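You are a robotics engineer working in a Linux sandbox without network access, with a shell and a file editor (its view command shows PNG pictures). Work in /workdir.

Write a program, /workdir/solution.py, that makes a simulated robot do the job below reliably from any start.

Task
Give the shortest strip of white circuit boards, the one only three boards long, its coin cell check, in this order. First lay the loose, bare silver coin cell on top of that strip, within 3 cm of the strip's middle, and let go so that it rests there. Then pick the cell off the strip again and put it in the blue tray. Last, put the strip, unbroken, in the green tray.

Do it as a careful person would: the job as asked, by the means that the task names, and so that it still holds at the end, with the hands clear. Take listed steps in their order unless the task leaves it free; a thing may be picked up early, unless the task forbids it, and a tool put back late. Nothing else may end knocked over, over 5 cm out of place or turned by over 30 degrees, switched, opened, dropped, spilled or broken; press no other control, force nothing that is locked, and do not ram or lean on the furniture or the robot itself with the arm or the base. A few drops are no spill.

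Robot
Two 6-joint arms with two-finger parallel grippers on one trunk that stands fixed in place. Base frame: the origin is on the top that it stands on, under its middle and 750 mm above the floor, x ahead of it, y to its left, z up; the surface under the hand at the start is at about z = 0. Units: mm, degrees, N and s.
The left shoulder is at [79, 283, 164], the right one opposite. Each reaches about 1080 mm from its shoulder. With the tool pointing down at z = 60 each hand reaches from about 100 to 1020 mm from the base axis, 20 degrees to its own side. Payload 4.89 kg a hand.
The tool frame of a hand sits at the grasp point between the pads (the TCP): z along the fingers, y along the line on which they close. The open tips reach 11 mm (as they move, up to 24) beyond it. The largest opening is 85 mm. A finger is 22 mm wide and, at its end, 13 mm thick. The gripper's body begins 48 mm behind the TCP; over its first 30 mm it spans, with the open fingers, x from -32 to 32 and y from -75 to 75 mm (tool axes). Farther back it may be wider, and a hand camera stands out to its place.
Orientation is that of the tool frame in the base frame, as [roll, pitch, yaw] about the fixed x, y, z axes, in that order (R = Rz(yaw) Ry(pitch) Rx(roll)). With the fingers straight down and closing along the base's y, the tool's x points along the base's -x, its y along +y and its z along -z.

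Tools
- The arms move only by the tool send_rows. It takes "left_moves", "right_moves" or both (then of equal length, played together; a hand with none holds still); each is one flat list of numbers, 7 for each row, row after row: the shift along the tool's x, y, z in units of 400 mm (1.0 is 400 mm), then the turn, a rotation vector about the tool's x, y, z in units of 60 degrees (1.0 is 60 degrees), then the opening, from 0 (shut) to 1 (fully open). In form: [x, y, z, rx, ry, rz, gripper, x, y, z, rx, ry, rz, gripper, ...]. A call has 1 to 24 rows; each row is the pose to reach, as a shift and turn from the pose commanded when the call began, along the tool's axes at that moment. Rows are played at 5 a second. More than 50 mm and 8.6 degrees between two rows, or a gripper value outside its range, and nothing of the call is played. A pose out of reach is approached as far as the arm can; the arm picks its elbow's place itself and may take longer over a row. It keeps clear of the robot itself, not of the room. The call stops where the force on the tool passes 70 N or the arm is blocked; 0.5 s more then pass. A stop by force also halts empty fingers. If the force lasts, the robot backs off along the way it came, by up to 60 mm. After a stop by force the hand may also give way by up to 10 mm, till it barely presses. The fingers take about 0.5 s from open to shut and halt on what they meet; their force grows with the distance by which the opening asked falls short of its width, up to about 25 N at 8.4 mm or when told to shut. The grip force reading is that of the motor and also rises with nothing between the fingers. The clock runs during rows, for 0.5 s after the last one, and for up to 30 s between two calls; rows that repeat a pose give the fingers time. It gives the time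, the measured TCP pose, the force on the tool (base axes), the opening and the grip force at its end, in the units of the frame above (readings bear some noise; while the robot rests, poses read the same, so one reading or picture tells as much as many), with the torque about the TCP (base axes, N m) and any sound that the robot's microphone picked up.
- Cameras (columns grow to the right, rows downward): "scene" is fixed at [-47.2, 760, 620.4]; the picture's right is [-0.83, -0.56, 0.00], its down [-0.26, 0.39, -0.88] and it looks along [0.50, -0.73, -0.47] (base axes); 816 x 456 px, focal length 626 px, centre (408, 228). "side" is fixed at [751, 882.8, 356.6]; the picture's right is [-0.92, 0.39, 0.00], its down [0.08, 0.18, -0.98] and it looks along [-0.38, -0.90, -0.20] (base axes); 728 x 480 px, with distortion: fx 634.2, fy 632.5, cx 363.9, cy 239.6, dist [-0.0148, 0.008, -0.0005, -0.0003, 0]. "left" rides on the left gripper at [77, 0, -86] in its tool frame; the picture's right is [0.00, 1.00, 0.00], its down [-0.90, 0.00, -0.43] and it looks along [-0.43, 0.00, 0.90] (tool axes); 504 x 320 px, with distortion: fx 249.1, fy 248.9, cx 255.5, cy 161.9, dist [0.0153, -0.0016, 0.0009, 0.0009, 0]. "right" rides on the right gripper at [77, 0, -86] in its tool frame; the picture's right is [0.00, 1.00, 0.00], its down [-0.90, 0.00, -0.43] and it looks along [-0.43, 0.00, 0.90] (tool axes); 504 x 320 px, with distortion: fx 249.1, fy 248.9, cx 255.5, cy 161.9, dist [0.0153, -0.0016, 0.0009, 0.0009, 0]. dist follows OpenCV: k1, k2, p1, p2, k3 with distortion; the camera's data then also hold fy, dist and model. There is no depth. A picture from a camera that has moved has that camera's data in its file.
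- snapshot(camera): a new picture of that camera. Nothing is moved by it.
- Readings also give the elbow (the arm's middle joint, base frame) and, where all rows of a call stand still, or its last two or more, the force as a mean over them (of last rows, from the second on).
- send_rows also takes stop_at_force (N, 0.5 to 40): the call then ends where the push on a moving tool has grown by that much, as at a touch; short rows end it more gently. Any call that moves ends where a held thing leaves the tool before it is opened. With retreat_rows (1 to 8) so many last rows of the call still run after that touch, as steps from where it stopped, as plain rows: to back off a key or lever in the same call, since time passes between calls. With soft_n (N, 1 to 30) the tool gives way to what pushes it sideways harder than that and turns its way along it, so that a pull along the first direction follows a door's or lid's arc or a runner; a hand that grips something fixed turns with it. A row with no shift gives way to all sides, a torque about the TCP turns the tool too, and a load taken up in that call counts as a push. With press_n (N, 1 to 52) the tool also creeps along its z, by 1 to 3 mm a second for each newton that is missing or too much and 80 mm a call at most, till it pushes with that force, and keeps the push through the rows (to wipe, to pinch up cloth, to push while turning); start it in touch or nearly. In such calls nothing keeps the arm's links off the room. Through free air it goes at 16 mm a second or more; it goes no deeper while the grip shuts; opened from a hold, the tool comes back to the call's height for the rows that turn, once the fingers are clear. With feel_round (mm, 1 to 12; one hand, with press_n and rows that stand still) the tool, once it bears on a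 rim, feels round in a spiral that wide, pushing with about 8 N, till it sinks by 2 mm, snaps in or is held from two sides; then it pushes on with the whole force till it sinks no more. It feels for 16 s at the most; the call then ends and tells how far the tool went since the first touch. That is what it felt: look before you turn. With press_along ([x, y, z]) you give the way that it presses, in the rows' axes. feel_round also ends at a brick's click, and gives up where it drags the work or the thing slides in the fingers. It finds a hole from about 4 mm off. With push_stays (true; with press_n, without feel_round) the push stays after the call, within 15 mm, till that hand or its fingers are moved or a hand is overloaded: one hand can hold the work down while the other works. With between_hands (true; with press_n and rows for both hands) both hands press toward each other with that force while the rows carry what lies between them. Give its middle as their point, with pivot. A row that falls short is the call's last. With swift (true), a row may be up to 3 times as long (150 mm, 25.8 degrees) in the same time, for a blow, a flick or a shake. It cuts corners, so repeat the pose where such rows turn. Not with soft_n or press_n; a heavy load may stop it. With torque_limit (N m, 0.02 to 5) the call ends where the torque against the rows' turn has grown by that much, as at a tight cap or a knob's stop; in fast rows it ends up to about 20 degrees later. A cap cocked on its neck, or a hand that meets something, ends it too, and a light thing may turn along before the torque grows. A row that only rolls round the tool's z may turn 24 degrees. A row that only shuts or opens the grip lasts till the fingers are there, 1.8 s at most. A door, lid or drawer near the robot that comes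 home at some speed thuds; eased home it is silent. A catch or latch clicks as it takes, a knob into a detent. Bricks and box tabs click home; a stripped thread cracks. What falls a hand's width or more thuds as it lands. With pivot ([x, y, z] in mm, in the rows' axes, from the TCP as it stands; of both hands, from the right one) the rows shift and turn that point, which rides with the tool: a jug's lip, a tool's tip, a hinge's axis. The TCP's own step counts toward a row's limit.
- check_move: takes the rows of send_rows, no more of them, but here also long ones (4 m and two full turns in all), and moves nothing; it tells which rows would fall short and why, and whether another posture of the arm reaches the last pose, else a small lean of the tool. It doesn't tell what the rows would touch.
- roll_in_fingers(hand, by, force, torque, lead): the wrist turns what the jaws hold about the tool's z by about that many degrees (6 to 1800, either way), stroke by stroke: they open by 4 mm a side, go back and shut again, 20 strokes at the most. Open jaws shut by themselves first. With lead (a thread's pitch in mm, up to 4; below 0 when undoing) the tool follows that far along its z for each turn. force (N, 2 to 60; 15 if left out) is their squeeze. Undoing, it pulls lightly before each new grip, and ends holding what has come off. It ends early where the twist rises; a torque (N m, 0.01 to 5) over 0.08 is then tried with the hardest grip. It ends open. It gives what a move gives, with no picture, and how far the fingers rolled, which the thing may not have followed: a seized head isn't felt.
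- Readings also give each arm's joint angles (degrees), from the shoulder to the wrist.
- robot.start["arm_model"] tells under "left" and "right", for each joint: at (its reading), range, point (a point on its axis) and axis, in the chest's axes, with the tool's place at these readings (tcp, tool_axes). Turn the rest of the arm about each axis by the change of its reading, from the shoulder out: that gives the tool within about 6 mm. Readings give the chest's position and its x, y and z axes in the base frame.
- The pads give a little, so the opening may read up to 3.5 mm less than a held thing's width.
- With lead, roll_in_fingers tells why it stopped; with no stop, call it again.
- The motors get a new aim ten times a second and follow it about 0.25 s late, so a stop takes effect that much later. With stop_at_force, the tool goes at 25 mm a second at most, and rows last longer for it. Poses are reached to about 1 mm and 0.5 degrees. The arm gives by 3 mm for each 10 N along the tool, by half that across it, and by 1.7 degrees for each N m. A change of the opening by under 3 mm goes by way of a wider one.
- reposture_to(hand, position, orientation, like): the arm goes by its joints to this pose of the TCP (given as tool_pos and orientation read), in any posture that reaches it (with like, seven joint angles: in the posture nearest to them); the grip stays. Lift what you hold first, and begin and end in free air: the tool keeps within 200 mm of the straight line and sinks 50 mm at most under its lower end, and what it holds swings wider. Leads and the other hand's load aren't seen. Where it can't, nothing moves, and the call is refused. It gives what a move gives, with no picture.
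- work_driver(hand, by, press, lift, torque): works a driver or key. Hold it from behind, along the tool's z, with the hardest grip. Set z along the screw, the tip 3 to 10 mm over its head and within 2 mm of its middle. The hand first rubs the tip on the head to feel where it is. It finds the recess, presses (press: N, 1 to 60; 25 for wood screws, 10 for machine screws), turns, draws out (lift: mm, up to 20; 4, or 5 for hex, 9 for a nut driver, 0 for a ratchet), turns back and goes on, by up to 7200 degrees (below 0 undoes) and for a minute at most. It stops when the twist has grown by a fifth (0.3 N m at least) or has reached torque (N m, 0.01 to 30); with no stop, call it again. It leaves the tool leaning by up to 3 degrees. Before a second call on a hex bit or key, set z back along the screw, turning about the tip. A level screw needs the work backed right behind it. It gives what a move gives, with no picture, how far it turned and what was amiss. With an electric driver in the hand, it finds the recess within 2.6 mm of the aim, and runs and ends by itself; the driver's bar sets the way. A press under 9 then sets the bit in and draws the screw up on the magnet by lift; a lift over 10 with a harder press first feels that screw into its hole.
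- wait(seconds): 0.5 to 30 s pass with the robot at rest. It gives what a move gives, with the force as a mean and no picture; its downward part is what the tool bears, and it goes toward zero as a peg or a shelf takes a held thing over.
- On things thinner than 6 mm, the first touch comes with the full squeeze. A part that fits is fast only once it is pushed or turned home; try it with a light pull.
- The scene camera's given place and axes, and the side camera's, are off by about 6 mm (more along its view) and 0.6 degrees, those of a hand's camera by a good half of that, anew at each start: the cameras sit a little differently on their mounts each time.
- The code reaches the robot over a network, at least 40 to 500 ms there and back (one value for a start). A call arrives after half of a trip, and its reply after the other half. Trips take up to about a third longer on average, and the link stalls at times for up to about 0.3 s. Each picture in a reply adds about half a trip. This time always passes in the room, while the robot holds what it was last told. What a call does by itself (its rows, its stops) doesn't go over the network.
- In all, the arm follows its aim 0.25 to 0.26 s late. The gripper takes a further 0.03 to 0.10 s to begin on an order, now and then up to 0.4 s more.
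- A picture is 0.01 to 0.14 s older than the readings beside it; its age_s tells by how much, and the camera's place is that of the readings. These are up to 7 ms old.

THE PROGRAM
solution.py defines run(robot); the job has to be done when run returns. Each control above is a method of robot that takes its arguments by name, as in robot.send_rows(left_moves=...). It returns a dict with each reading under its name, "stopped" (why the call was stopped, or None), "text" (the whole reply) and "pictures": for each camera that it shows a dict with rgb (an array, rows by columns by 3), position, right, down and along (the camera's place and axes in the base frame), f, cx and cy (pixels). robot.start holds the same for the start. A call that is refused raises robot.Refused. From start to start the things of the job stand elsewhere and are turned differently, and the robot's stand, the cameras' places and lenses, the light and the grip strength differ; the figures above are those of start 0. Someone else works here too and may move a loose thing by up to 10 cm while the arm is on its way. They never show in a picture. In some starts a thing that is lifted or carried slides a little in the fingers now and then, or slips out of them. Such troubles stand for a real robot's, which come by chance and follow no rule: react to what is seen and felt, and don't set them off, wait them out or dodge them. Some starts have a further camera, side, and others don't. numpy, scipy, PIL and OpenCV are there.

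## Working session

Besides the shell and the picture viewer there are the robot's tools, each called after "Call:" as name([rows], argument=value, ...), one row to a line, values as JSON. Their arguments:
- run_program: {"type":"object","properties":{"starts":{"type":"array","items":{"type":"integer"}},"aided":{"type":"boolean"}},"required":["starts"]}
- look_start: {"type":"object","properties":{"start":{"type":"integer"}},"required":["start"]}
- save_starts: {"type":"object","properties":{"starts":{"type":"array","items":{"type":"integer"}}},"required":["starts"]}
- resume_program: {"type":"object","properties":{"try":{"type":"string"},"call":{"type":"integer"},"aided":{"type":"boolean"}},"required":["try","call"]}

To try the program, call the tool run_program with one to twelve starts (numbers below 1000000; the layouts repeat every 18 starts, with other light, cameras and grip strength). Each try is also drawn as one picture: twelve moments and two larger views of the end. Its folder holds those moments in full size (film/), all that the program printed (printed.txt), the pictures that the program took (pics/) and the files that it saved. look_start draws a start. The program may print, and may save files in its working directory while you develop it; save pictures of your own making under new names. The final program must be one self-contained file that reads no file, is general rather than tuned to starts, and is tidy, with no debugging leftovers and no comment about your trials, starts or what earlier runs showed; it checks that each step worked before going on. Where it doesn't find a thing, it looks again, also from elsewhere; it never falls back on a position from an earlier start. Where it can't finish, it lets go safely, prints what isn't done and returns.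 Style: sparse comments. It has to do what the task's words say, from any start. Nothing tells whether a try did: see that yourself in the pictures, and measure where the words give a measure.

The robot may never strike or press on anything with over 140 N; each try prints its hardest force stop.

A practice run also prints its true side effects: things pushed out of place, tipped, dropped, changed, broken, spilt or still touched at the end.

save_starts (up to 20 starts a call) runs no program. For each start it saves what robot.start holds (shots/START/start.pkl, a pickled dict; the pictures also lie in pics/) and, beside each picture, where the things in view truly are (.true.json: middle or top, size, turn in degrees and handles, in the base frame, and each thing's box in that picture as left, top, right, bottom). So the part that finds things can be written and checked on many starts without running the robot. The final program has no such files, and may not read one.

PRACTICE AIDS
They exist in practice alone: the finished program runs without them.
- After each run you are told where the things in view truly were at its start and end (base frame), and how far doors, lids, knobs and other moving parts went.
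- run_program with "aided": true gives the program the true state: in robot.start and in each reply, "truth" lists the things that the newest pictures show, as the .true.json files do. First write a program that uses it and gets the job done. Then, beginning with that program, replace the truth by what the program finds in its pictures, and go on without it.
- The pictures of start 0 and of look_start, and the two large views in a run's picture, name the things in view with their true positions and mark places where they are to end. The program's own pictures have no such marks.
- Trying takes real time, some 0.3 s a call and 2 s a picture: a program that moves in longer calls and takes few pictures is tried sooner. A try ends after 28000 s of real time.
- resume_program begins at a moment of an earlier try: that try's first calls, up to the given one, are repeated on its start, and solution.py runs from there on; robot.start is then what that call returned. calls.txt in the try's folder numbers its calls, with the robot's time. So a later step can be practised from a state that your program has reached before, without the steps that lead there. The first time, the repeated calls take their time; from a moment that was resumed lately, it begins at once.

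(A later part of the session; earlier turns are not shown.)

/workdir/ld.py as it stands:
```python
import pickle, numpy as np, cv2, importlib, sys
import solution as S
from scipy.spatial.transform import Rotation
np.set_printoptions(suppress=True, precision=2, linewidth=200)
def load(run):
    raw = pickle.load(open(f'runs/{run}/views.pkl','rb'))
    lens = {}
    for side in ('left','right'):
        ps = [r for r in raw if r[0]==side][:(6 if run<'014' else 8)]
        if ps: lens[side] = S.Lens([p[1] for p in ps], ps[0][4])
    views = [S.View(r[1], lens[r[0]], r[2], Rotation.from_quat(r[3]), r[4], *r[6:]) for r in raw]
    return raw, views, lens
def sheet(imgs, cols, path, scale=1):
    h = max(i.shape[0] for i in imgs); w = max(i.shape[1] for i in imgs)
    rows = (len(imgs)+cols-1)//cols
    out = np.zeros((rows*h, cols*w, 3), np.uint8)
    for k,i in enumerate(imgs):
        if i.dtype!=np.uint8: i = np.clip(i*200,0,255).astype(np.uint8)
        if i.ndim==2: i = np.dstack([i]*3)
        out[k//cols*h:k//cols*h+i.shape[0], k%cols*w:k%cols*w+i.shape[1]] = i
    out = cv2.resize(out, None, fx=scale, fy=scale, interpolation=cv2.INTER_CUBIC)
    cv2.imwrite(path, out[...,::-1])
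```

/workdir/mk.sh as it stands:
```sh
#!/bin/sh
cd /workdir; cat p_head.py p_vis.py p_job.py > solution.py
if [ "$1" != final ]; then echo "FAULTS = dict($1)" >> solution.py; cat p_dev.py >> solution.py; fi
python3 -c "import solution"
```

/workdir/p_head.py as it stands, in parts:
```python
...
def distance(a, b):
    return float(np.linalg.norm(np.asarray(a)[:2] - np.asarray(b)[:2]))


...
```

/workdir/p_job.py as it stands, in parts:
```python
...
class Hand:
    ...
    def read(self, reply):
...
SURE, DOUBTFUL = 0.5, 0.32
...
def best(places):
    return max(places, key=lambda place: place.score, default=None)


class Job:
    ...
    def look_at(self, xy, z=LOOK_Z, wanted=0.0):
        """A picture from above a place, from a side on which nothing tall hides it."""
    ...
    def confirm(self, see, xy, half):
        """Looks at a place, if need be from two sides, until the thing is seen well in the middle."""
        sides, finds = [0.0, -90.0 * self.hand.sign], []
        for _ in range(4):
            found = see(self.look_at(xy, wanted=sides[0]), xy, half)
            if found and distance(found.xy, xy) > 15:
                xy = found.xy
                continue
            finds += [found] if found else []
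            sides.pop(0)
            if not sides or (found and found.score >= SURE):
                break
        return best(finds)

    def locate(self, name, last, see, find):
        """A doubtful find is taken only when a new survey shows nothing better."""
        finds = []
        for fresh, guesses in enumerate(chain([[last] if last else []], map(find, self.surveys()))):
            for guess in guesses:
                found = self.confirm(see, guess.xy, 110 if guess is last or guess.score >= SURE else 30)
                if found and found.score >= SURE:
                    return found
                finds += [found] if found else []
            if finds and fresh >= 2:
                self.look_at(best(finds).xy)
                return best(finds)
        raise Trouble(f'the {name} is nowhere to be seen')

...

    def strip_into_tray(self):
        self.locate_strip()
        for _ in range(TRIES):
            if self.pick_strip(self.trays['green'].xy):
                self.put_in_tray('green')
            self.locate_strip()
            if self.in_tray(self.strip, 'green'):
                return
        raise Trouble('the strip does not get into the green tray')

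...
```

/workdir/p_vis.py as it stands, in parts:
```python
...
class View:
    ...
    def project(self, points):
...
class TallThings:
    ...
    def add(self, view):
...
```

View /workdir/v/a.png

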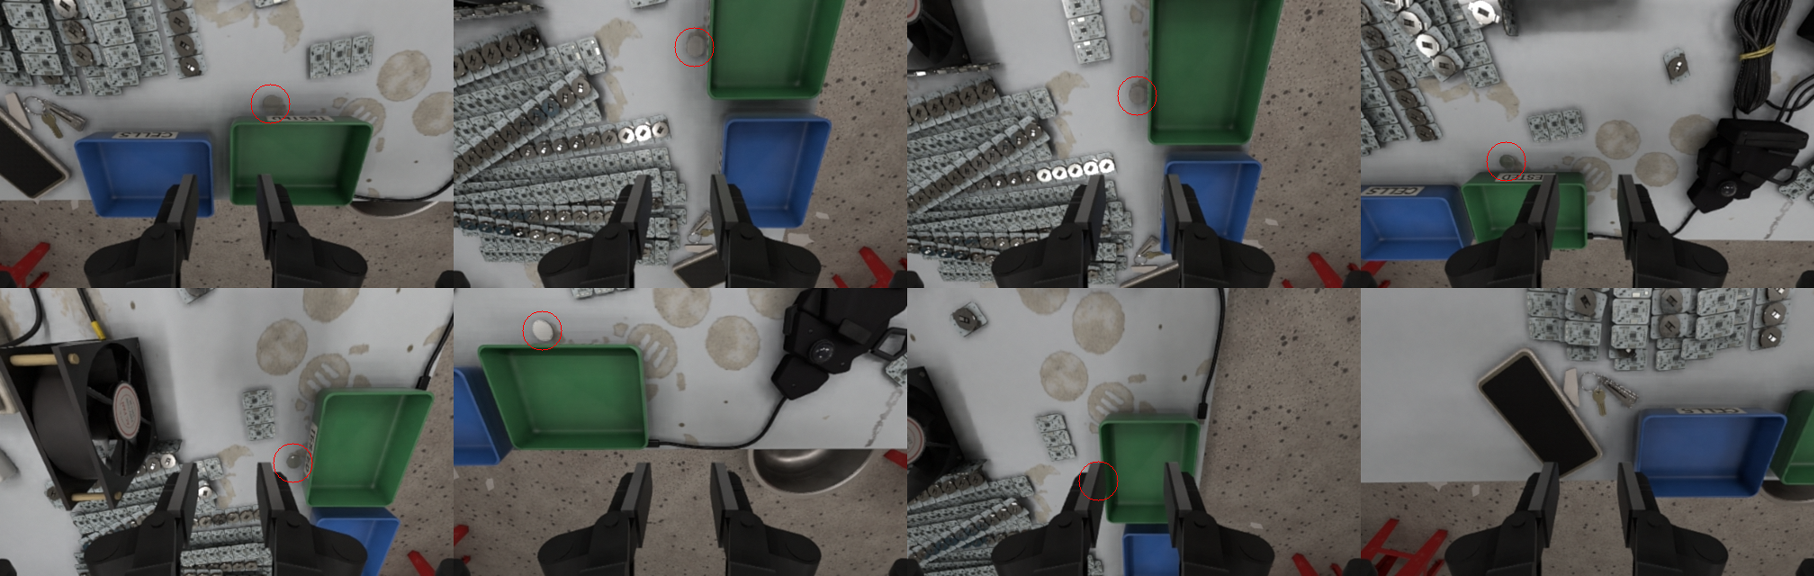

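```bash
cd /workdir && python3 - <<'E'
s=open('p_job.py').read()
def rep(a,b):
    global s
    assert s.count(a)==1,a
    s=s.replace(a,b)
rep("""                xy = found.xy
                continue
""","""                xy = found.xy
                finds.append(found._replace(score=min(found.score, DOUBTFUL)))
                continue
""")
rep("""                self.look_at(best(finds).xy)
                return best(finds)
""","""                found = max(finds, key=lambda place: place.score - distance(place.xy, (last or place).xy) / 1000)
                self.look_at(found.xy)
                return found
""")
open('p_job.py','w').write(s)
import glob,re,numpy as np
n=0
for f in sorted(glob.glob('runs/*/trace.txt')):
    first={};n+=1; picked=set()
    for l in open(f):
        if ' pick (cell' in l: pass
        if re.search(r'descend.*-6.0 G',l): picked.add('coin' if 'coin' not in picked else 'x')
        if 'strip_into_tray' in l: picked.add('s1')
        if 's1' in picked and 'descend' in l and '-6.0 G' in l: picked.add('shor')
        m=re.search(r'TRUTH (\w{4}).*?\[([-\d.]+), ([-\d.]+)',l)
        if m and m[1] not in picked:
            p=np.array([float(m[2]),float(m[3])]); first.setdefault(m[1],p)
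            if np.linalg.norm(p-first[m[1]])>12: print(f,l.strip(),first[m[1]]); first[m[1]]=p
print(n)
E
./mk.sh "cell=1,lay=1,strip=1,tray=2"
```

```text
runs/006_start5/trace.txt 69.8 #44        TRUTH coin cel [584.0, 93.0, 57.0] -93.0 0 [594. 148.]
runs/006_start5/trace.txt 73.4 #46          TRUTH coin cel [559.0, 88.0, 57.0] -93.0 0 [584.  93.]
runs/007_start5/trace.txt 72.3 #44        TRUTH coin cel [583.0, 93.0, 58.0] -93.0 0 [594. 148.]
runs/007_start5/trace.txt 75.2 #46          TRUTH coin cel [558.0, 88.0, 57.0] -93.0 0 [583.  93.]
runs/007_start5/trace.txt 117.3 #68        TRUTH coin cel [712.0, -121.0, 67.0] -103.0 2 [558.  88.]
runs/007_start5/trace.txt 118.5 #70          TRUTH coin cel [691.0, -120.0, 67.0] -103.0 1 [ 712. -121.]
runs/007_start5/trace.txt 156.7 #90        TRUTH shortest [673.0, 30.0, 58.0] 0.0 176 [560.  87.]
runs/007_start5/trace.txt 162.7 #97          TRUTH shortest [672.0, 47.0, 244.0] 0.0 176 [673.  30.]
runs/008_start2/trace.txt 111.6 #60        TRUTH coin cel [580.0, 90.0, 56.0] 105.0 0 [534.  16.]
runs/008_start2/trace.txt 114.7 #62          TRUTH coin cel [558.0, 86.0, 57.0] 105.0 1 [580.  90.]
runs/008_start2/trace.txt 161.0 #84        TRUTH coin cel [710.0, -123.0, 76.0] 94.0 0 [558.  86.]
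runs/008_start2/trace.txt 162.7 #86          TRUTH coin cel [693.0, -121.0, 78.0] 95.0 0 [ 710. -123.]
runs/008_start2/trace.txt 207.1 #107        TRUTH shortest [677.0, 29.0, 59.0] -1.0 176 [560.  87.]
runs/008_start2/trace.txt 208.7 #109          TRUTH shortest [674.0, 49.0, 59.0] -1.0 177 [677.  29.]
runs/008_start3/trace.txt 230.8 #130      TRUTH coin cel [486.0, 189.0, 2.0] 62.0 0 [487. 202.]
runs/008_start4/trace.txt 122.0 #63      TRUTH coin cel [598.0, 308.0, 2.0] -33.0 0 [585. 310.]
runs/008_start4/trace.txt 155.4 #81        TRUTH coin cel [490.0, 182.0, 78.0] -92.0 0 [598. 308.]
runs/008_start4/trace.txt 158.6 #83          TRUTH coin cel [510.0, 188.0, 77.0] -93.0 1 [490. 182.]
runs/008_start4/trace.txt 204.4 #106        TRUTH coin cel [625.0, -22.0, 58.0] -103.0 1 [510. 188.]
runs/008_start4/trace.txt 205.9 #108          TRUTH coin cel [646.0, -21.0, 58.0] -103.0 1 [625. -22.]
runs/008_start4/trace.txt 246.0 #128        TRUTH shortest [625.0, 129.0, 58.0] -1.0 179 [510. 187.]
runs/008_start4/trace.txt 247.5 #130          TRUTH shortest [627.0, 151.0, 59.0] -1.0 180 [625. 129.]
runs/008_start6/trace.txt 88.6 #45        TRUTH coin cel [534.0, 80.0, 56.0] 56.0 1 [501. 112.]
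runs/008_start6/trace.txt 91.8 #47          TRUTH coin cel [560.0, 89.0, 56.0] 56.0 0 [534.  80.]
runs/008_start6/trace.txt 145.5 #72        TRUTH coin cel [695.0, -100.0, 58.0] -43.0 2 [560.  89.]
runs/008_start6/trace.txt 147.1 #74          TRUTH coin cel [693.0, -120.0, 58.0] -43.0 2 [ 695. -100.]
runs/008_start6/trace.txt 187.3 #94        TRUTH shortest [678.0, 69.0, 60.0] 0.0 178 [560.  87.]
runs/008_start6/trace.txt 188.9 #96          TRUTH shortest [678.0, 52.0, 61.0] 0.0 177 [678.  69.]
runs/012_start0/trace.txt 73.5 #41        TRUTH coin cel [459.0, 87.0, 157.0] 23.0 0 [279. 102.]
runs/012_start0/trace.txt 74.9 #42        TRUTH coin cel [486.0, 82.0, 156.0] 0.0 0 [459.  87.]
runs/012_start0/trace.txt 77.9 #44          TRUTH coin cel [515.0, 87.0, 157.0] 0.0 1 [486.  82.]
runs/012_start0/trace.txt 129.6 #67        TRUTH coin cel [626.0, -123.0, 58.0] -10.0 0 [515.  87.]
runs/012_start0/trace.txt 130.8 #69          TRUTH coin cel [647.0, -123.0, 58.0] -10.0 0 [ 626. -123.]
runs/012_start0/trace.txt 179.3 #92        TRUTH shortest [625.0, 28.0, 60.0] 0.0 180 [510.  87.]
runs/012_start0/trace.txt 180.5 #94          TRUTH shortest [624.0, 47.0, 59.0] 0.0 180 [625.  28.]
runs/012_start1/trace.txt 121.9 #57        TRUTH coin cel [543.0, -15.0, 94.0] 148.0 0 [466.  83.]
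runs/012_start1/trace.txt 125.5 #59          TRUTH coin cel [564.0, -15.0, 92.0] 148.0 0 [543. -15.]
runs/012_start1/trace.txt 178.8 #81        TRUTH coin cel [714.0, -215.0, 57.0] 138.0 0 [564. -15.]
runs/012_start1/trace.txt 180.5 #83          TRUTH coin cel [690.0, -219.0, 56.0] 137.0 0 [ 714. -215.]
runs/012_start1/trace.txt 188.7 #87        TRUTH coin cel [712.0, -216.0, 57.0] 137.0 0 [ 690. -219.]
runs/012_start1/trace.txt 190.7 #89          TRUTH coin cel [693.0, -168.0, 6.0] 136.0 0 [ 712. -216.]
runs/012_start1/trace.txt 234.8 #111        TRUTH shortest [672.0, -71.0, 58.0] 0.0 179 [560. -13.]
runs/012_start1/trace.txt 236.6 #113          TRUTH shortest [673.0, -51.0, 58.0] 0.0 180 [672. -71.]
runs/012_start3/trace.txt 73.2 #42        TRUTH coin cel [528.0, 130.0, 57.0] 47.0 0 [487. 202.]
runs/012_start3/trace.txt 76.0 #44          TRUTH coin cel [561.0, 137.0, 57.0] 47.0 0 [528. 130.]
runs/012_start3/trace.txt 116.7 #65        TRUTH coin cel [712.0, -70.0, 56.0] 36.0 0 [561. 137.]
runs/012_start3/trace.txt 117.8 #67          TRUTH coin cel [692.0, -69.0, 57.0] 36.0 0 [712. -70.]
runs/012_start3/trace.txt 159.6 #89        TRUTH shortest [675.0, 79.0, 58.0] 0.0 180 [560. 137.]
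runs/012_start3/trace.txt 160.7 #91          TRUTH shortest [676.0, 101.0, 58.0] 0.0 180 [675.  79.]
runs/012_start7/trace.txt 68.7 #41        TRUTH coin cel [529.0, 77.0, 57.0] 58.0 0 [515.  57.]
runs/012_start7/trace.txt 73.6 #44          TRUTH coin cel [563.0, 89.0, 56.0] 6.0 0 [529.  77.]
runs/012_start7/trace.txt 119.5 #66        TRUTH coin cel [713.0, -118.0, 58.0] -2.0 0 [563.  89.]
runs/012_start7/trace.txt 120.5 #68          TRUTH coin cel [691.0, -117.0, 58.0] -2.0 0 [ 713. -118.]
runs/012_start7/trace.txt 161.4 #90        TRUTH shortest [675.0, 29.0, 58.0] 0.0 180 [560.  87.]
runs/012_start7/trace.txt 162.4 #92          TRUTH shortest [672.0, 48.0, 58.0] 0.0 180 [675.  29.]
runs/012_start8/trace.txt 66.6 #41        TRUTH coin cel [533.0, 93.0, 58.0] -26.0 0 [574. 187.]
runs/012_start8/trace.txt 69.5 #43          TRUTH coin cel [506.0, 87.0, 58.0] -26.0 0 [533.  93.]
runs/012_start8/trace.txt 106.2 #63        TRUTH coin cel [663.0, -122.0, 76.0] -37.0 1 [506.  87.]
runs/012_start8/trace.txt 107.3 #65          TRUTH coin cel [645.0, -121.0, 75.0] -36.0 0 [ 663. -122.]
runs/012_start8/trace.txt 149.6 #87        TRUTH shortest [625.0, 29.0, 60.0] 0.0 180 [510.  87.]
runs/012_start8/trace.txt 150.7 #89          TRUTH shortest [625.0, 48.0, 58.0] 0.0 179 [625.  29.]
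runs/012_start9/trace.txt 80.3 #41        TRUTH coin cel [583.0, 88.0, 58.0] 13.0 0 [610. 204.]
runs/012_start9/trace.txt 83.7 #43          TRUTH coin cel [556.0, 87.0, 57.0] 13.0 0 [583.  88.]
runs/012_start9/trace.txt 129.5 #64        TRUTH coin cel [711.0, -124.0, 75.0] 2.0 0 [556.  87.]
runs/012_start9/trace.txt 131.0 #66          TRUTH coin cel [691.0, -121.0, 75.0] 2.0 0 [ 711. -124.]
runs/012_start9/trace.txt 176.9 #88        TRUTH shortest [676.0, 26.0, 57.0] 0.0 180 [560.  87.]
runs/012_start9/trace.txt 178.4 #90          TRUTH shortest [672.0, 48.0, 57.0] 0.0 180 [676.  26.]
61
```

Call:
run_program(starts=[56,57,58,59,60,61], aided=true)

```text
start 56: the program ran to its end; ended at 316 s after 142 calls; force stops 0; side effects: none; picture: runs/021_start56/film.png
truly, at the start (base frame, mm): coin cell middle [534.0, 16.0, 2.0], turned 98.0 degrees; shortest circuit board strip middle [560.0, 87.0, 3.0], turned 9.0 degrees; parts tray middle [695.0, -120.0, 18.0], turned 90.0 degrees; parts tray middle [675.0, 50.0, 18.0], turned 90.0 degrees; camera rig middle [614.0, 327.0, 22.0], turned 90.0 degrees; strip of 13 circuit boards middle [416.0, -218.0, 27.0], turned 74.0 degrees; strip of 13 circuit boards middle [437.0, -246.0, 15.0], turned -94.0 degrees; strip of 14 circuit boards middle [429.0, -210.0, 16.0], turned -91.0 degrees; strip of 14 circuit boards middle [440.0, -215.0, 9.0], turned 91.0 degrees; camera lead middle [545.0, 296.0, 3.0]; strip of 13 circuit boards middle [435.0, -257.0, 9.0], turned 88.0 degrees; strip of 14 circuit boards middle [443.0, -250.0, 3.0], turned -92.0 degrees; strip of 15 circuit boards middle [442.0, -208.0, 3.0], turned -89.0 degrees; camera lead middle [516.0, 365.0, 12.0]; strip of 11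 circuit boards middle [395.0, -182.0, 23.0], turned 87.0 degrees; strip of 14 circuit boards middle [423.0, -151.0, 17.0], turned -82.0 degrees
truly, at the end (base frame, mm): coin cell middle [681.0, -97.0, 6.0], turned -1.0 degrees; shortest circuit board strip middle [650.0, 19.0, 7.0], turned 1.0 degrees; parts tray middle [695.0, -120.0, 18.0], turned 90.0 degrees; parts tray middle [665.0, 48.0, 18.0], turned 87.0 degrees; record button middle [435.0, 383.0, 42.0], slid to -0.0 (shut 0.0, open 2.0); clipper lever middle [625.0, -215.0, 7.0], turned to -0.0 degrees (shut 0.0, open 35.0); nail clipper middle [624.0, -216.0, 3.0], turned to 0.0 degrees (shut -100.0, open 100.0); recorder box middle [439.0, 382.0, 21.0], turned 70.0 degrees; door key middle [635.0, -238.0, 1.0], turned to 0.0 degrees (shut -100.0, open 100.0); power bank lead middle [414.0, 454.0, 6.0]; strip of 7 circuit boards middle [491.0, 574.0, 22.0], turned -127.0 degrees; strip of 13 circuit boards middle [526.0, 552.0, 16.0], turned -123.0 degrees; strip of 10 circuit boards middle [537.0, 474.0, 9.0], turned -125.0 degrees; key bunch middle [612.0, -249.0, 2.0], turned 90.0 degrees; strip of 13 circuit boards middle [544.0, 540.0, 9.0], turned -125.0 degrees; plastic pry pick middle [619.0, -271.0, 2.0], turned 90.0 degrees
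truly, parts that move: record button slides from 0 (shut) to 2 (open) mm: -0 at the start, -0 to -0 on the way, -0 at the end; clipper lever turns from 0 (shut) to 35 (open) degrees: -0 at the start, -0 to -0 on the way, -0 at the end; door key turns from -100 (shut) to 100 (open) degrees: 0 at the start, 0 to 0 on the way, 0 at the end; nail clipper turns from -100 (shut) to 100 (open) degrees: 0 at the start, 0 to 0 on the way, 0 at the end; fan rotor turns from 0 (shut) to 360 (open) degrees: 0 at the start, 0 to 0 on the way, 0 at the end; socket switch turns from -11 (shut) to 11 (open) degrees: -11 at the start, -11 to -11 on the way, -11 at the end
Done: the cell was laid on the strip and is in the blue tray; the strip is in the green tray.

start 57: the program ran to its end; ended at 602 s after 264 calls; force stops 0; side effects: none; picture: runs/021_start57/film.png
truly, at the start (base frame, mm): coin cell middle [487.0, 202.0, 2.0], turned 47.0 degrees; shortest circuit board strip middle [560.0, 137.0, 3.0], turned 9.0 degrees; parts tray middle [695.0, -70.0, 18.0], turned 90.0 degrees; parts tray middle [675.0, 100.0, 18.0], turned 90.0 degrees; record button middle [435.0, 433.0, 42.0], slid to -0.0 (shut 0.0, open 2.0); camera rig middle [614.0, 377.0, 22.0], turned 90.0 degrees; camera lead middle [516.0, 415.0, 12.0]; camera lead middle [514.0, 403.0, 11.0]; bundled lead middle [481.0, 344.0, 11.0], turned 90.0 degrees; camera lead middle [523.0, 419.0, 3.0]; recorder box middle [439.0, 432.0, 21.0], turned 70.0 degrees; small circuit board middle [493.0, 271.0, 3.0], turned -155.0 degrees; strip of 13 circuit boards middle [416.0, -168.0, 27.0], turned 74.0 degrees; strip of 14 circuit boards middle [429.0, -160.0, 16.0], turned -91.0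 degrees; clipper lever middle [625.0, -165.0, 7.0], turned to -0.0 degrees (shut 0.0, open 35.0); strip of 13 circuit boards middle [437.0, -196.0, 15.0], turned -94.0 degrees
truly, at the end (base frame, mm): coin cell middle [636.0, -43.0, 10.0], turned 92.0 degrees; shortest circuit board strip middle [559.0, 139.0, 3.0], turned 9.0 degrees; parts tray middle [695.0, -70.0, 18.0], turned 90.0 degrees; parts tray middle [675.0, 100.0, 18.0], turned 90.0 degrees; record button middle [435.0, 433.0, 42.0], slid to -0.0 (shut 0.0, open 2.0); strip of 14 circuit boards middle [422.0, -236.0, 3.0], turned -93.0 degrees; recorder box middle [439.0, 432.0, 21.0], turned 70.0 degrees; parts tray middle [460.0, -560.0, 18.0], turned 87.0 degrees; power bank lead middle [414.0, 504.0, 6.0]; strip of 13 circuit boards middle [435.0, -207.0, 9.0], turned 88.0 degrees; strip of 13 circuit boards middle [437.0, -196.0, 15.0], turned -94.0 degrees; camera lead middle [516.0, 415.0, 12.0]; strip of 14 circuit boards middle [443.0, -200.0, 3.0], turned -92.0 degrees; strip of 10 circuit boards middle [537.0, 524.0, 9.0], turned -125.0 degrees; camera lead middle [514.0, 403.0, 11.0]; strip of 13 circuit boards middle [416.0, -168.0, 27.0], turned 74.0 degrees
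truly, parts that move: record button slides from 0 (shut) to 2 (open) mm: -0 at the start, -0 to -0 on the way, -0 at the end; clipper lever turns from 0 (shut) to 35 (open) degrees: -0 at the start, -0 to -0 on the way, -0 at the end; door key turns from -100 (shut) to 100 (open) degrees: 0 at the start, 0 to 0 on the way, 0 at the end; nail clipper turns from -100 (shut) to 100 (open) degrees: 0 at the start, 0 to 0 on the way, 0 at the end; fan rotor turns from 0 (shut) to 360 (open) degrees: 0 at the start, 0 to 0 on the way, 0 at the end; socket switch turns from -11 (shut) to 11 (open) degrees: -11 at the start, -11 to -11 on the way, -11 at the end; clipper link turns from -80 (shut) to 80 (open) degrees: 0 at the start, 0 to 0 on the way, 0 at the end; key link turns from -80 (shut) to 80 (open) degrees: 0 at the start, 0 to 0 on the way, 0 at the end
The cell slipped out of the fingers.
The cell slipped out of the fingers.
Stopped: the cell is nowhere to be seen. Not done: put the cell in the blue tray; put the strip in the green tray; see that the cell is still in the blue tray.

start 58: the program ran to its end; ended at 340 s after 148 calls; force stops 0; side effects: none; picture: runs/021_start58/film.png
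truly, at the start (base frame, mm): coin cell middle [585.0, 310.0, 2.0], turned -26.0 degrees; shortest circuit board strip middle [510.0, 187.0, 3.0], turned 9.0 degrees; parts tray middle [645.0, -20.0, 18.0], turned 90.0 degrees; parts tray middle [625.0, 150.0, 18.0], turned 90.0 degrees; clipper lever middle [575.0, -115.0, 7.0], turned to -0.0 degrees (shut 0.0, open 35.0); nail clipper middle [574.0, -116.0, 3.0], turned to 0.0 degrees (shut -100.0, open 100.0); door key middle [585.0, -138.0, 1.0], turned to 0.0 degrees (shut -100.0, open 100.0); key bunch middle [562.0, -149.0, 2.0], turned 90.0 degrees; plastic pry pick middle [569.0, -171.0, 2.0], turned 90.0 degrees; camera rig middle [564.0, 427.0, 22.0], turned 90.0 degrees; mobile phone middle [609.0, -204.0, 5.0], turned 122.0 degrees; strip of 14 circuit boards middle [379.0, -110.0, 16.0], turned -91.0 degrees; strip of 13 circuit boards middle [366.0, -118.0, 27.0], turned 74.0 degrees; camera lead middle [495.0, 396.0, 3.0]; strip of 14 circuit boards middle [373.0, -51.0, 17.0], turned -82.0 degrees; strip of 13 circuit boards middle [387.0, -146.0, 15.0], turned -94.0 degrees
truly, at the end (base frame, mm): coin cell middle [647.0, -19.0, 6.0], turned -94.0 degrees; shortest circuit board strip middle [628.0, 151.0, 7.0], turned 90.0 degrees; parts tray middle [645.0, -20.0, 18.0], turned 90.0 degrees; parts tray middle [625.0, 150.0, 18.0], turned 90.0 degrees; clipper lever middle [575.0, -115.0, 7.0], turned to -0.0 degrees (shut 0.0, open 35.0); parts tray middle [410.0, -510.0, 18.0], turned 87.0 degrees; nail clipper middle [574.0, -116.0, 3.0], turned to 0.0 degrees (shut -100.0, open 100.0); door key middle [585.0, -138.0, 1.0], turned to 0.0 degrees (shut -100.0, open 100.0); key bunch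 middle [562.0, -149.0, 2.0], turned 90.0 degrees; plastic pry pick middle [569.0, -171.0, 2.0], turned 90.0 degrees; mobile phone middle [609.0, -204.0, 5.0], turned 122.0 degrees; camera lead plug middle [689.0, 220.0, 3.0], turned 90.0 degrees; strip of 15 circuit boards middle [392.0, -71.0, 4.0], turned -87.0 degrees; strip of 15 circuit boards middle [381.0, -48.0, 9.0], turned -87.0 degrees; strip of 14 circuit boards middle [373.0, -51.0, 17.0], turned -82.0 degrees; strip of 14 circuit boards middle [383.0, -27.0, 3.0], turned -82.0 degrees
truly, parts that move: clipper lever turns from 0 (shut) to 35 (open) degrees: -0 at the start, -0 to -0 on the way, -0 at the end; nail clipper turns from -100 (shut) to 100 (open) degrees: 0 at the start, 0 to 0 on the way, 0 at the end; door key turns from -100 (shut) to 100 (open) degrees: 0 at the start, 0 to 0 on the way, 0 at the end; record button slides from 0 (shut) to 2 (open) mm: -0 at the start, -0 to -0 on the way, -0 at the end; fan rotor turns from 0 (shut) to 360 (open) degrees: 0 at the start, 0 to 0 on the way, 0 at the end; socket switch turns from -11 (shut) to 11 (open) degrees: -11 at the start, -11 to -11 on the way, -11 at the end; key link turns from -80 (shut) to 80 (open) degrees: 0 at the start, 0 to 0 on the way, 0 at the end; clipper link turns from -80 (shut) to 80 (open) degrees: 0 at the start, 0 to 0 on the way, 0 at the end
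Done: the cell was laid on the strip and is in the blue tray; the strip is in the green tray.

start 59: the program ran to its end; ended at 349 s after 150 calls; force stops 0; side effects: none; picture: runs/021_start59/film.png
truly, at the start (base frame, mm): coin cell middle [594.0, 148.0, 2.0], turned -103.0 degrees; shortest circuit board strip middle [560.0, 87.0, 3.0], turned 9.0 degrees; parts tray middle [695.0, -120.0, 18.0], turned 90.0 degrees; parts tray middle [675.0, 50.0, 18.0], turned 90.0 degrees; clipper lever middle [625.0, -215.0, 7.0], turned to -0.0 degrees (shut 0.0, open 35.0); nail clipper middle [624.0, -216.0, 3.0], turned to 0.0 degrees (shut -100.0, open 100.0); door key middle [635.0, -238.0, 1.0], turned to 0.0 degrees (shut -100.0, open 100.0); key bunch middle [612.0, -249.0, 2.0], turned 90.0 degrees; plastic pry pick middle [619.0, -271.0, 2.0], turned 90.0 degrees; mobile phone middle [659.0, -304.0, 5.0], turned 122.0 degrees; fume fan middle [413.0, 115.0, 60.0], turned 92.0 degrees; fan rotor middle [412.0, 115.0, 60.0], turned to 0.0 degrees (shut 0.0, open 360.0); bundled lead middle [481.0, 294.0, 11.0], turned 90.0 degrees; small circuit board middle [493.0, 221.0, 3.0], turned -155.0 degrees; record button middle [435.0, 383.0, 42.0], slid to -0.0 (shut 0.0, open 2.0); camera rig middle [614.0, 327.0, 22.0], turned 90.0 degrees
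truly, at the end (base frame, mm): coin cell middle [696.0, -117.0, 6.0], turned -66.0 degrees; shortest circuit board strip middle [679.0, 53.0, 7.0], turned 90.0 degrees; parts tray middle [695.0, -120.0, 18.0], turned 90.0 degrees; parts tray middle [675.0, 50.0, 18.0], turned 90.0 degrees; record button middle [435.0, 383.0, 42.0], slid to -0.0 (shut 0.0, open 2.0); clipper lever middle [625.0, -215.0, 7.0], turned to -0.0 degrees (shut 0.0, open 35.0); nail clipper middle [624.0, -216.0, 3.0], turned to 0.0 degrees (shut -100.0, open 100.0); recorder box middle [439.0, 382.0, 21.0], turned 70.0 degrees; door key middle [635.0, -238.0, 1.0], turned to 0.0 degrees (shut -100.0, open 100.0); power bank lead middle [414.0, 454.0, 6.0]; strip of 7 circuit boards middle [491.0, 574.0, 22.0], turned -127.0 degrees; strip of 13 circuit boards middle [526.0, 552.0, 16.0], turned -123.0 degrees; strip of 10 circuit boards middle [537.0, 474.0, 9.0], turned -125.0 degrees; key bunch middle [612.0, -249.0, 2.0], turned 90.0 degrees; strip of 13 circuit boards middle [544.0, 540.0, 9.0], turned -125.0 degrees; plastic pry pick middle [619.0, -271.0, 2.0], turned 90.0 degrees
truly, parts that move: clipper lever turns from 0 (shut) to 35 (open) degrees: -0 at the start, -0 to -0 on the way, -0 at the end; nail clipper turns from -100 (shut) to 100 (open) degrees: 0 at the start, 0 to 0 on the way, 0 at the end; door key turns from -100 (shut) to 100 (open) degrees: 0 at the start, 0 to 0 on the way, 0 at the end; fan rotor turns from 0 (shut) to 360 (open) degrees: 0 at the start, 0 to 0 on the way, 0 at the end; record button slides from 0 (shut) to 2 (open) mm: -0 at the start, -0 to -0 on the way, -0 at the end; socket switch turns from -11 (shut) to 11 (open) degrees: -11 at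 the start, -11 to -11 on the way, -11 at the end; key link turns from -80 (shut) to 80 (open) degrees: 0 at the start, 0 to 0 on the way, 0 at the end; clipper link turns from -80 (shut) to 80 (open) degrees: 0 at the start, 0 to 0 on the way, 0 at the end
Done: the cell was laid on the strip and is in the blue tray; the strip is in the green tray.

start 60: the program ran to its end; ended at 410 s after 153 calls; force stops 0; side effects: none; picture: runs/021_start60/film.png
truly, at the start (base frame, mm): coin cell middle [501.0, 112.0, 2.0], turned 46.0 degrees; shortest circuit board strip middle [560.0, 87.0, 3.0], turned 9.0 degrees; parts tray middle [695.0, -120.0, 18.0], turned 90.0 degrees; parts tray middle [675.0, 50.0, 18.0], turned 90.0 degrees; record button middle [435.0, 383.0, 42.0], slid to -0.0 (shut 0.0, open 2.0); clipper lever middle [625.0, -215.0, 7.0], turned to -0.0 degrees (shut 0.0, open 35.0); bundled lead middle [481.0, 294.0, 11.0], turned 90.0 degrees; camera lead middle [514.0, 353.0, 11.0]; nail clipper middle [624.0, -216.0, 3.0], turned to 0.0 degrees (shut -100.0, open 100.0); camera lead middle [516.0, 365.0, 12.0]; camera rig middle [614.0, 327.0, 22.0], turned 90.0 degrees; camera lead middle [545.0, 296.0, 3.0]; recorder box middle [439.0, 382.0, 21.0], turned 70.0 degrees; door key middle [635.0, -238.0, 1.0], turned to 0.0 degrees (shut -100.0, open 100.0); key bunch middle [612.0, -249.0, 2.0], turned 90.0 degrees; camera lead middle [523.0, 369.0, 3.0]
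truly, at the end (base frame, mm): coin cell middle [692.0, -119.0, 6.0], turned -155.0 degrees; shortest circuit board strip middle [677.0, 52.0, 7.0], turned 89.0 degrees; parts tray middle [695.0, -120.0, 18.0], turned 90.0 degrees; parts tray middle [675.0, 50.0, 18.0], turned 90.0 degrees; record button middle [435.0, 383.0, 42.0], slid to -0.0 (shut 0.0, open 2.0); clipper lever middle [625.0, -215.0, 7.0], turned to -0.0 degrees (shut 0.0, open 35.0); nail clipper middle [624.0, -216.0, 3.0], turned to 0.0 degrees (shut -100.0, open 100.0); door key middle [635.0, -238.0, 1.0], turned to 0.0 degrees (shut -100.0, open 100.0); recorder box middle [439.0, 382.0, 21.0], turned 70.0 degrees; power bank lead middle [414.0, 454.0, 6.0]; strip of 7 circuit boards middle [491.0, 574.0, 22.0], turned -127.0 degrees; strip of 13 circuit boards middle [526.0, 552.0, 16.0], turned -123.0 degrees; strip of 10 circuit boards middle [537.0, 474.0, 9.0], turned -125.0 degrees; key bunch middle [612.0, -249.0, 2.0], turned 90.0 degrees; plastic pry pick middle [619.0, -271.0, 2.0], turned 90.0 degrees; strip of 13 circuit boards middle [544.0, 540.0, 9.0], turned -125.0 degrees
truly, parts that move: record button slides from 0 (shut) to 2 (open) mm: -0 at the start, -0 to -0 on the way, -0 at the end; clipper lever turns from 0 (shut) to 35 (open) degrees: -0 at the start, -0 to -0 on the way, -0 at the end; nail clipper turns from -100 (shut) to 100 (open) degrees: 0 at the start, 0 to 0 on the way, 0 at the end; door key turns from -100 (shut) to 100 (open) degrees: 0 at the start, 0 to 0 on the way, 0 at the end; fan rotor turns from 0 (shut) to 360 (open) degrees: 0 at the start, 0 to 0 on the way, 0 at the end; socket switch turns from -11 (shut) to 11 (open) degrees: -11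 at the start, -11 to -11 on the way, -11 at the end; key link turns from -80 (shut) to 80 (open) degrees: 0 at the start, 0 to 0 on the way, 0 at the end
Done: the cell was laid on the strip and is in the blue tray; the strip is in the green tray.

start 61: the program ran to its end; ended at 425 s after 154 calls; force stops 0; side effects: none; picture: runs/021_start61/film.png
truly, at the start (base frame, mm): coin cell middle [515.0, 57.0, 2.0], turned -154.0 degrees; shortest circuit board strip middle [560.0, 87.0, 3.0], turned 9.0 degrees; parts tray middle [695.0, -120.0, 18.0], turned 90.0 degrees; parts tray middle [675.0, 50.0, 18.0], turned 90.0 degrees; camera rig middle [614.0, 327.0, 22.0], turned 90.0 degrees; camera lead middle [730.0, 220.0, 3.0]; camera lead middle [545.0, 297.0, 3.0]; mobile phone middle [659.0, -304.0, 5.0], turned 122.0 degrees; plastic pry pick middle [619.0, -271.0, 2.0], turned 90.0 degrees; key bunch middle [612.0, -249.0, 2.0], turned 90.0 degrees; clipper lever middle [625.0, -215.0, 7.0], turned to -0.0 degrees (shut 0.0, open 35.0); door key middle [636.0, -237.0, 1.0], turned to 0.0 degrees (shut -100.0, open 100.0); nail clipper middle [624.0, -216.0, 3.0], turned to 0.0 degrees (shut -100.0, open 100.0); camera lead middle [514.0, 354.0, 11.0]; camera lead middle [516.0, 365.0, 12.0]; camera lead middle [523.0, 369.0, 3.0]
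truly, at the end (base frame, mm): coin cell middle [694.0, -120.0, 6.0], turned 166.0 degrees; shortest circuit board strip middle [676.0, 50.0, 7.0], turned 90.0 degrees; parts tray middle [695.0, -120.0, 18.0], turned 90.0 degrees; parts tray middle [675.0, 50.0, 18.0], turned 90.0 degrees; record button middle [435.0, 384.0, 42.0], slid to -0.0 (shut 0.0, open 2.0); clipper lever middle [625.0, -215.0, 7.0], turned to -0.0 degrees (shut 0.0, open 35.0); nail clipper middle [624.0, -216.0, 3.0], turned to 0.0 degrees (shut -100.0, open 100.0); door key middle [636.0, -237.0, 1.0], turned to 0.0 degrees (shut -100.0, open 100.0); recorder box middle [439.0, 382.0, 21.0], turned 70.0 degrees; power bank lead middle [414.0, 455.0, 6.0]; strip of 7 circuit boards middle [491.0, 575.0, 22.0], turned -127.0 degrees; key bunch middle [612.0, -249.0, 2.0], turned 90.0 degrees; strip of 13 circuit boards middle [526.0, 552.0, 16.0], turned -123.0 degrees; strip of 10 circuit boards middle [537.0, 474.0, 9.0], turned -125.0 degrees; plastic pry pick middle [619.0, -271.0, 2.0], turned 90.0 degrees; strip of 13 circuit boards middle [543.0, 540.0, 9.0], turned -125.0 degrees
truly, parts that move: clipper lever turns from 0 (shut) to 35 (open) degrees: -0 at the start, -0 to -0 on the way, -0 at the end; door key turns from -100 (shut) to 100 (open) degrees: 0 at the start, 0 to 0 on the way, 0 at the end; nail clipper turns from -100 (shut) to 100 (open) degrees: 0 at the start, 0 to 0 on the way, 0 at the end; record button slides from 0 (shut) to 2 (open) mm: -0 at the start, -0 to -0 on the way, -0 at the end; fan rotor turns from 0 (shut) to 360 (open) degrees: 0 at the start, 0 to 0 on the way, 0 at the end; socket switch turns from -11 (shut) to 11 (open) degrees: -11 at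 the start, -11 to -11 on the way, -11 at the end; key link turns from -80 (shut) to 80 (open) degrees: 0 at the start, 0 to 0 on the way, 0 at the end
Done: the cell was laid on the strip and is in the blue tray; the strip is in the green tray.
```

```bash
cd /workdir; python3 ev.py 021 | cut -c1-520; sed -n '/put_in_tray (green/,$p' runs/021_start56/trace.txt | cut -c1-160 | head -40; grep -B7 -A2 'left the tool' runs/021_start57/trace.txt | cut -c1-170
```

```text
021_start56 strip110:0.62 cell110:0.70 cell8:0.26 strip12:0.56 strip8:0.66 | #39 FAULT cell [-30.6 -17.3], #39 (1111.2 G(-70,0,4)), #45 back_off, #46 pick=F, #50 cell  moved 34, #61 FAULT lay [-17.4 -37. ], #64 see_stri 12=None, #67 strip moved 39, #91 FAULT tray [-15.2  24.1], #105 FAULT strip [-50.6  28.9], #110 see_stri 8=None, #110 back_off, #111 pick=F, #114 strip moved 58, #116 in_tray=F, #125 FAULT tray [-20.9 -29.1]
021_start57 strip110:0.68 cell110:0.87 cell8:0.32 strip12:0.59 | #38 FAULT cell [-5.8 20.5], #38 (618.3 G(-120,0,-8)), #42 see_cell 8=None, #42 back_off, #43 pick=F, #47 cell  moved 22, #49 (141.2 G(-170,0,-8)), #58 FAULT lay [-7.1 94.6], #60 see_stri 12=None, #63 strip moved 94, #67 LEFT, #105 FAULT tray [-88.5  -0.4], #108 LEFT, #115 see_cell 110=None, #117 see_cell 110=None, #119 see_cell 110=None, #121 see_cell 110=None, #124 see_cell 30=None, #126 see_cell 30=None, #128 see_cell 30=None, #130 see_cell 30=None,
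021_start58 strip110:0.67 cell110:0.46 cell8:0.32 strip12:0.58 strip8:0.63 | #38 FAULT cell [  4.1 -77.5], #38 (758.7 G(-70,0,-8)), #41 back_off, #42 pick=F, #46 cell  moved 79, #48 (60.4 G(70,0,-4)), #57 FAULT lay [-16.8  12.8], #60 see_stri 12=None, #63 strip moved 21, #87 FAULT tray [ 22.9 -74.4], #108 FAULT strip [29.4 -0.2], #112 see_stri 8=None, #112 back_off, #113 pick=F, #115 strip moved 30, #117 in_tray=F, #126 FAULT tray [ 23.2 -29.1]
021_start59 strip110:0.68 cell110:0.51 cell8:0.32 strip12:0.65 strip8:0.65 | #38 FAULT cell [39.3 14. ], #42 see_cell 8=None, #42 back_off, #43 pick=F, #47 cell  moved 40, #58 FAULT lay [-36.  -31.2], #60 see_stri 12=None, #63 strip moved 47, #87 FAULT tray [-65.8  15. ], #108 FAULT strip [73.9  8.6], #112 see_stri 8=None, #112 back_off, #113 pick=F, #115 see_stri 110=None, #117 see_stri 110=None, #119 in_tray=F, #128 FAULT tray [-37.7 -57.9]
021_start60 strip110:0.68 cell110:0.90 cell8:0.32 strip12:0.43 strip8:0.68 | #38 FAULT cell [-18.3   2.4], #38 (373.9 G(-170,-18,8)), #43 see_cell 8=None, #43 back_off, #44 pick=F, #48 cell  moved 18, #50 (49.3 G(-160,0,-4)), #59 FAULT lay [-12.8  12.8], #61 strip moved 16, #64 strip moved 18, #90 FAULT tray [20.6 13.8], #112 FAULT strip [23.9 -0.2], #116 see_stri 8=None, #116 back_off, #117 pick=F, #119 strip moved 24, #121 in_tray=F, #130 FAULT tray [ 35.4 -24.8]
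021_start61 strip110:0.63 cell110:0.79 cell8:0.32 strip12:0.58 strip8:0.71 | #38 FAULT cell [ 65.4 -31.6], #42 see_cell 8=None, #42 back_off, #43 pick=F, #47 cell  moved 72, #49 (30.5 G(40,0,4)), #58 FAULT lay [-25.4  74.6], #61 see_stri 12=None, #64 strip moved 78, #90 FAULT tray [26.8 78.3], #112 FAULT strip [-20.  -26.9], #117 see_stri 8=None, #117 back_off, #118 pick=F, #121 strip moved 33, #123 in_tray=F, #132 FAULT tray [13.9 26.8]
 282.8 #125    put_in_tray (green)
 282.8 #125      put_yaw ([654.1  19.9] 4.0 [180. 270. 360. 450.]) => -90.0
 282.8 #125      carry ([654.1  -0.1] -90.0)
 282.8 #125        route [638.2  12.1] [45 45 45 45 45 45 45 45 45 45 45 61 61 61 61 61 61 61 61 61 61]
 291.9 #126        > r 24 [652.6, 0.8, 86.1] w 33.9 F 0.4 
 291.9 #126        TRUTH shortest [652.0, -1.0, 66.0] 0.0 180
 292.9 #127        > r 2 [653.4, -0.6, 84.7] w 33.9 F -1.0 
 292.9 #127        TRUTH shortest [653.0, -2.0, 65.0] 0.0 180
 292.9 #127      carry  => True
 292.9 #128      snap 38
 292.9 #128      put ([654.1  19.9] 4.0 -90.0)
 294.5 #129        > r 4 [654.5, 18.9, 86.2] w 33.9 F 0.3 
 294.5 #129        TRUTH shortest [655.0, 18.0, 66.0] 0.0 180
 297.3 #130          > r 11 [653.7, 20.5, 35.2] w 33.9 F -0.1 
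 297.3 #130          TRUTH shortest [654.0, 19.0, 15.0] -1.0 180
 297.3 #130        descend ([654.1  19.9] 14.0 G(-90,0,0)) => (False 12.1)
 299.4 #131          > r 9 [653.2, 20.0, 27.2] w 33.9 F 0.1 stopped in row 7 (right hand): the force on the tool changed by as much as was asked; the commanded 
 299.4 #131          TRUTH shortest [653.0, 19.0, 7.0] 0.0 180
 299.4 #131        descend ([654.1  19.9] -2.0 G(-90,0,0)) => (True 4.1)
 301.4 #132        > r 5 [653.2, 20.0, 27.1] w 50.0 F 0.2 
 301.4 #132        TRUTH shortest [650.0, 19.0, 7.0] 1.0 180
 303.0 #133        > r 5 [653.9, 20.9, 42.0] w 50.0 F 0.1 
 305.0 #134        > r 7 [652.3, 19.4, 171.5] w 50.0 F -0.5 
 305.0 #134      put  => True
 305.0 #134    locate_strip ()
 308.4 #135      > r 14 [674.9, 21.0, 170.2] w 50.0 F -0.3 
 308.4 #136      snap 39
 308.4 #136      see_strip (. [654.1  19.9] 110) => P(652.1,17.9 y0 s0.82)
 308.4 #136    in_tray (P(652.1,17.9 y0 s0.82) green)
 308.4 #136      locate_tray (green)
 311.1 #137        > r 4 [674.6, 18.8, 260.4] w 50.0 F -0.7 
 311.1 #138        snap 40
 311.1 #138    in_tray  => True
 311.1 #138  locate_cell ()
 313.3 #139    > r 5 [702.4, -97.0, 173.4] w 50.0 F 0.0 
 313.3 #140    snap 41
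 313.3 #140    see_cell (. [682.3 -98.4] 110) => P(682.3,-98.4 y0 s1.10)
 313.3 #140  in_tray (P(682.3,-98.4 y0 s1.10) blue)
 313.3 #140    locate_tray (blue)
 315.7 #141      > r 4 [717.6, -119.2, 260.6] w 50.0 F 0.1 
 143.7 #65        snap 25
 143.7 #65        see_strip (. [558.9 136.6] 110) => P(556.9,136.6 y10 s0.72)
 143.7 #65      put_yaw ([556.9 136.6] 6.0 [ 10. 190.]) => -170.0
 143.7 #65      carry ([532.3 132.2] -170.0)
 143.7 #65        route [556.1 133.1] [16 16 16 16 16 16 16 16 16 16 16 16 16 16 16 16 16 16 16 16 16]
 154.5 #66        > l 24 [562.8, 136.7, 41.4] w 19.8 F 0.3 
 154.5 #66        TRUTH coin cel [565.0, 133.0, 19.0] 164.0 1
 155.9 #67        > l 24 [559.7, 133.7, 40.0] w 12.5 F 0.0 stopped in row 4 (left hand): the held thing left the tool; the commanded pose is now the measured one
 155.9 #67        TRUTH coin cel [563.0, 128.0, 8.0] 161.0 0
 157.8 #68        > l 5 [559.8, 133.7, 40.0] w 33.1 F 0.6 
--
 242.8 #105      carry ([586.5 -71.4] -180.0)
 242.8 #105        route [587.   47.3] [16 16 16 16 16 16 16 16 14 14 14 45 45 45 45 45 45 45 45 45 45]
 254.1 #106        > l 24 [586.9, -70.3, 67.2] w 19.6 F -0.4 
 254.1 #106        TRUTH coin cel [589.0, -70.0, 45.0] -20.0 0
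 254.1 #106      carry  => True
 254.1 #107      snap 33
 254.1 #107      locate_tray (blue)
 256.0 #108        > l 6 [588.4, -70.1, 147.5] w 12.6 F 2.4 stopped in row 6 (left hand): the held thing left the tool; the commanded pose is now the measured one heard: 
 256.0 #108        TRUTH coin cel [634.0, 4.0, 10.0] -88.0 90
 261.5 #109        > l 24 [622.8, -71.3, 253.5] w 12.6 F -0.5 
```

```bash
cd /workdir && cat > t25.py <<'E'
from ld import *
import glob
imgs=[]
for run in sorted(d.split('/')[1] for d in glob.glob('runs/*/views.pkl') if d.split('/')[1]>'014'):
  raw=pickle.load(open(f'runs/{run}/views.pkl','rb'))
  t=raw[-1][5].get('coin cell')
  if not t or not 30<t[2]<150: continue
  raw,views,lens=load(run); c=np.array(t[0]); print(run,t); k=0
  for i,r in enumerate(raw):
    if r[5]['coin cell'][0]!=t[0] or S.distance(r[2],c)>110 or k>=6: continue
    u=views[i].project(c).astype(int)
    if not(30<u[0]<470 and 30<u[1]<290): continue
    k+=1; imgs.append(cv2.resize(r[1]['rgb'][u[1]-30:u[1]+30,u[0]-30:u[0]+30],None,fx=4,fy=4,interpolation=cv2.INTER_CUBIC))
  imgs+=[np.zeros((240,240,3),np.uint8)]*(6-k)
sheet(imgs,6,'v/a.png',1)
E
python3 t25.py
```

```text
014_start19 ([459.0, -30.0, 10.0], -57.0, 90)
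016_start33 ([634.0, -13.0, 13.0], -54.0, 118)
021_start57 ([636.0, -43.0, 10.0], 92.0, 90)
```

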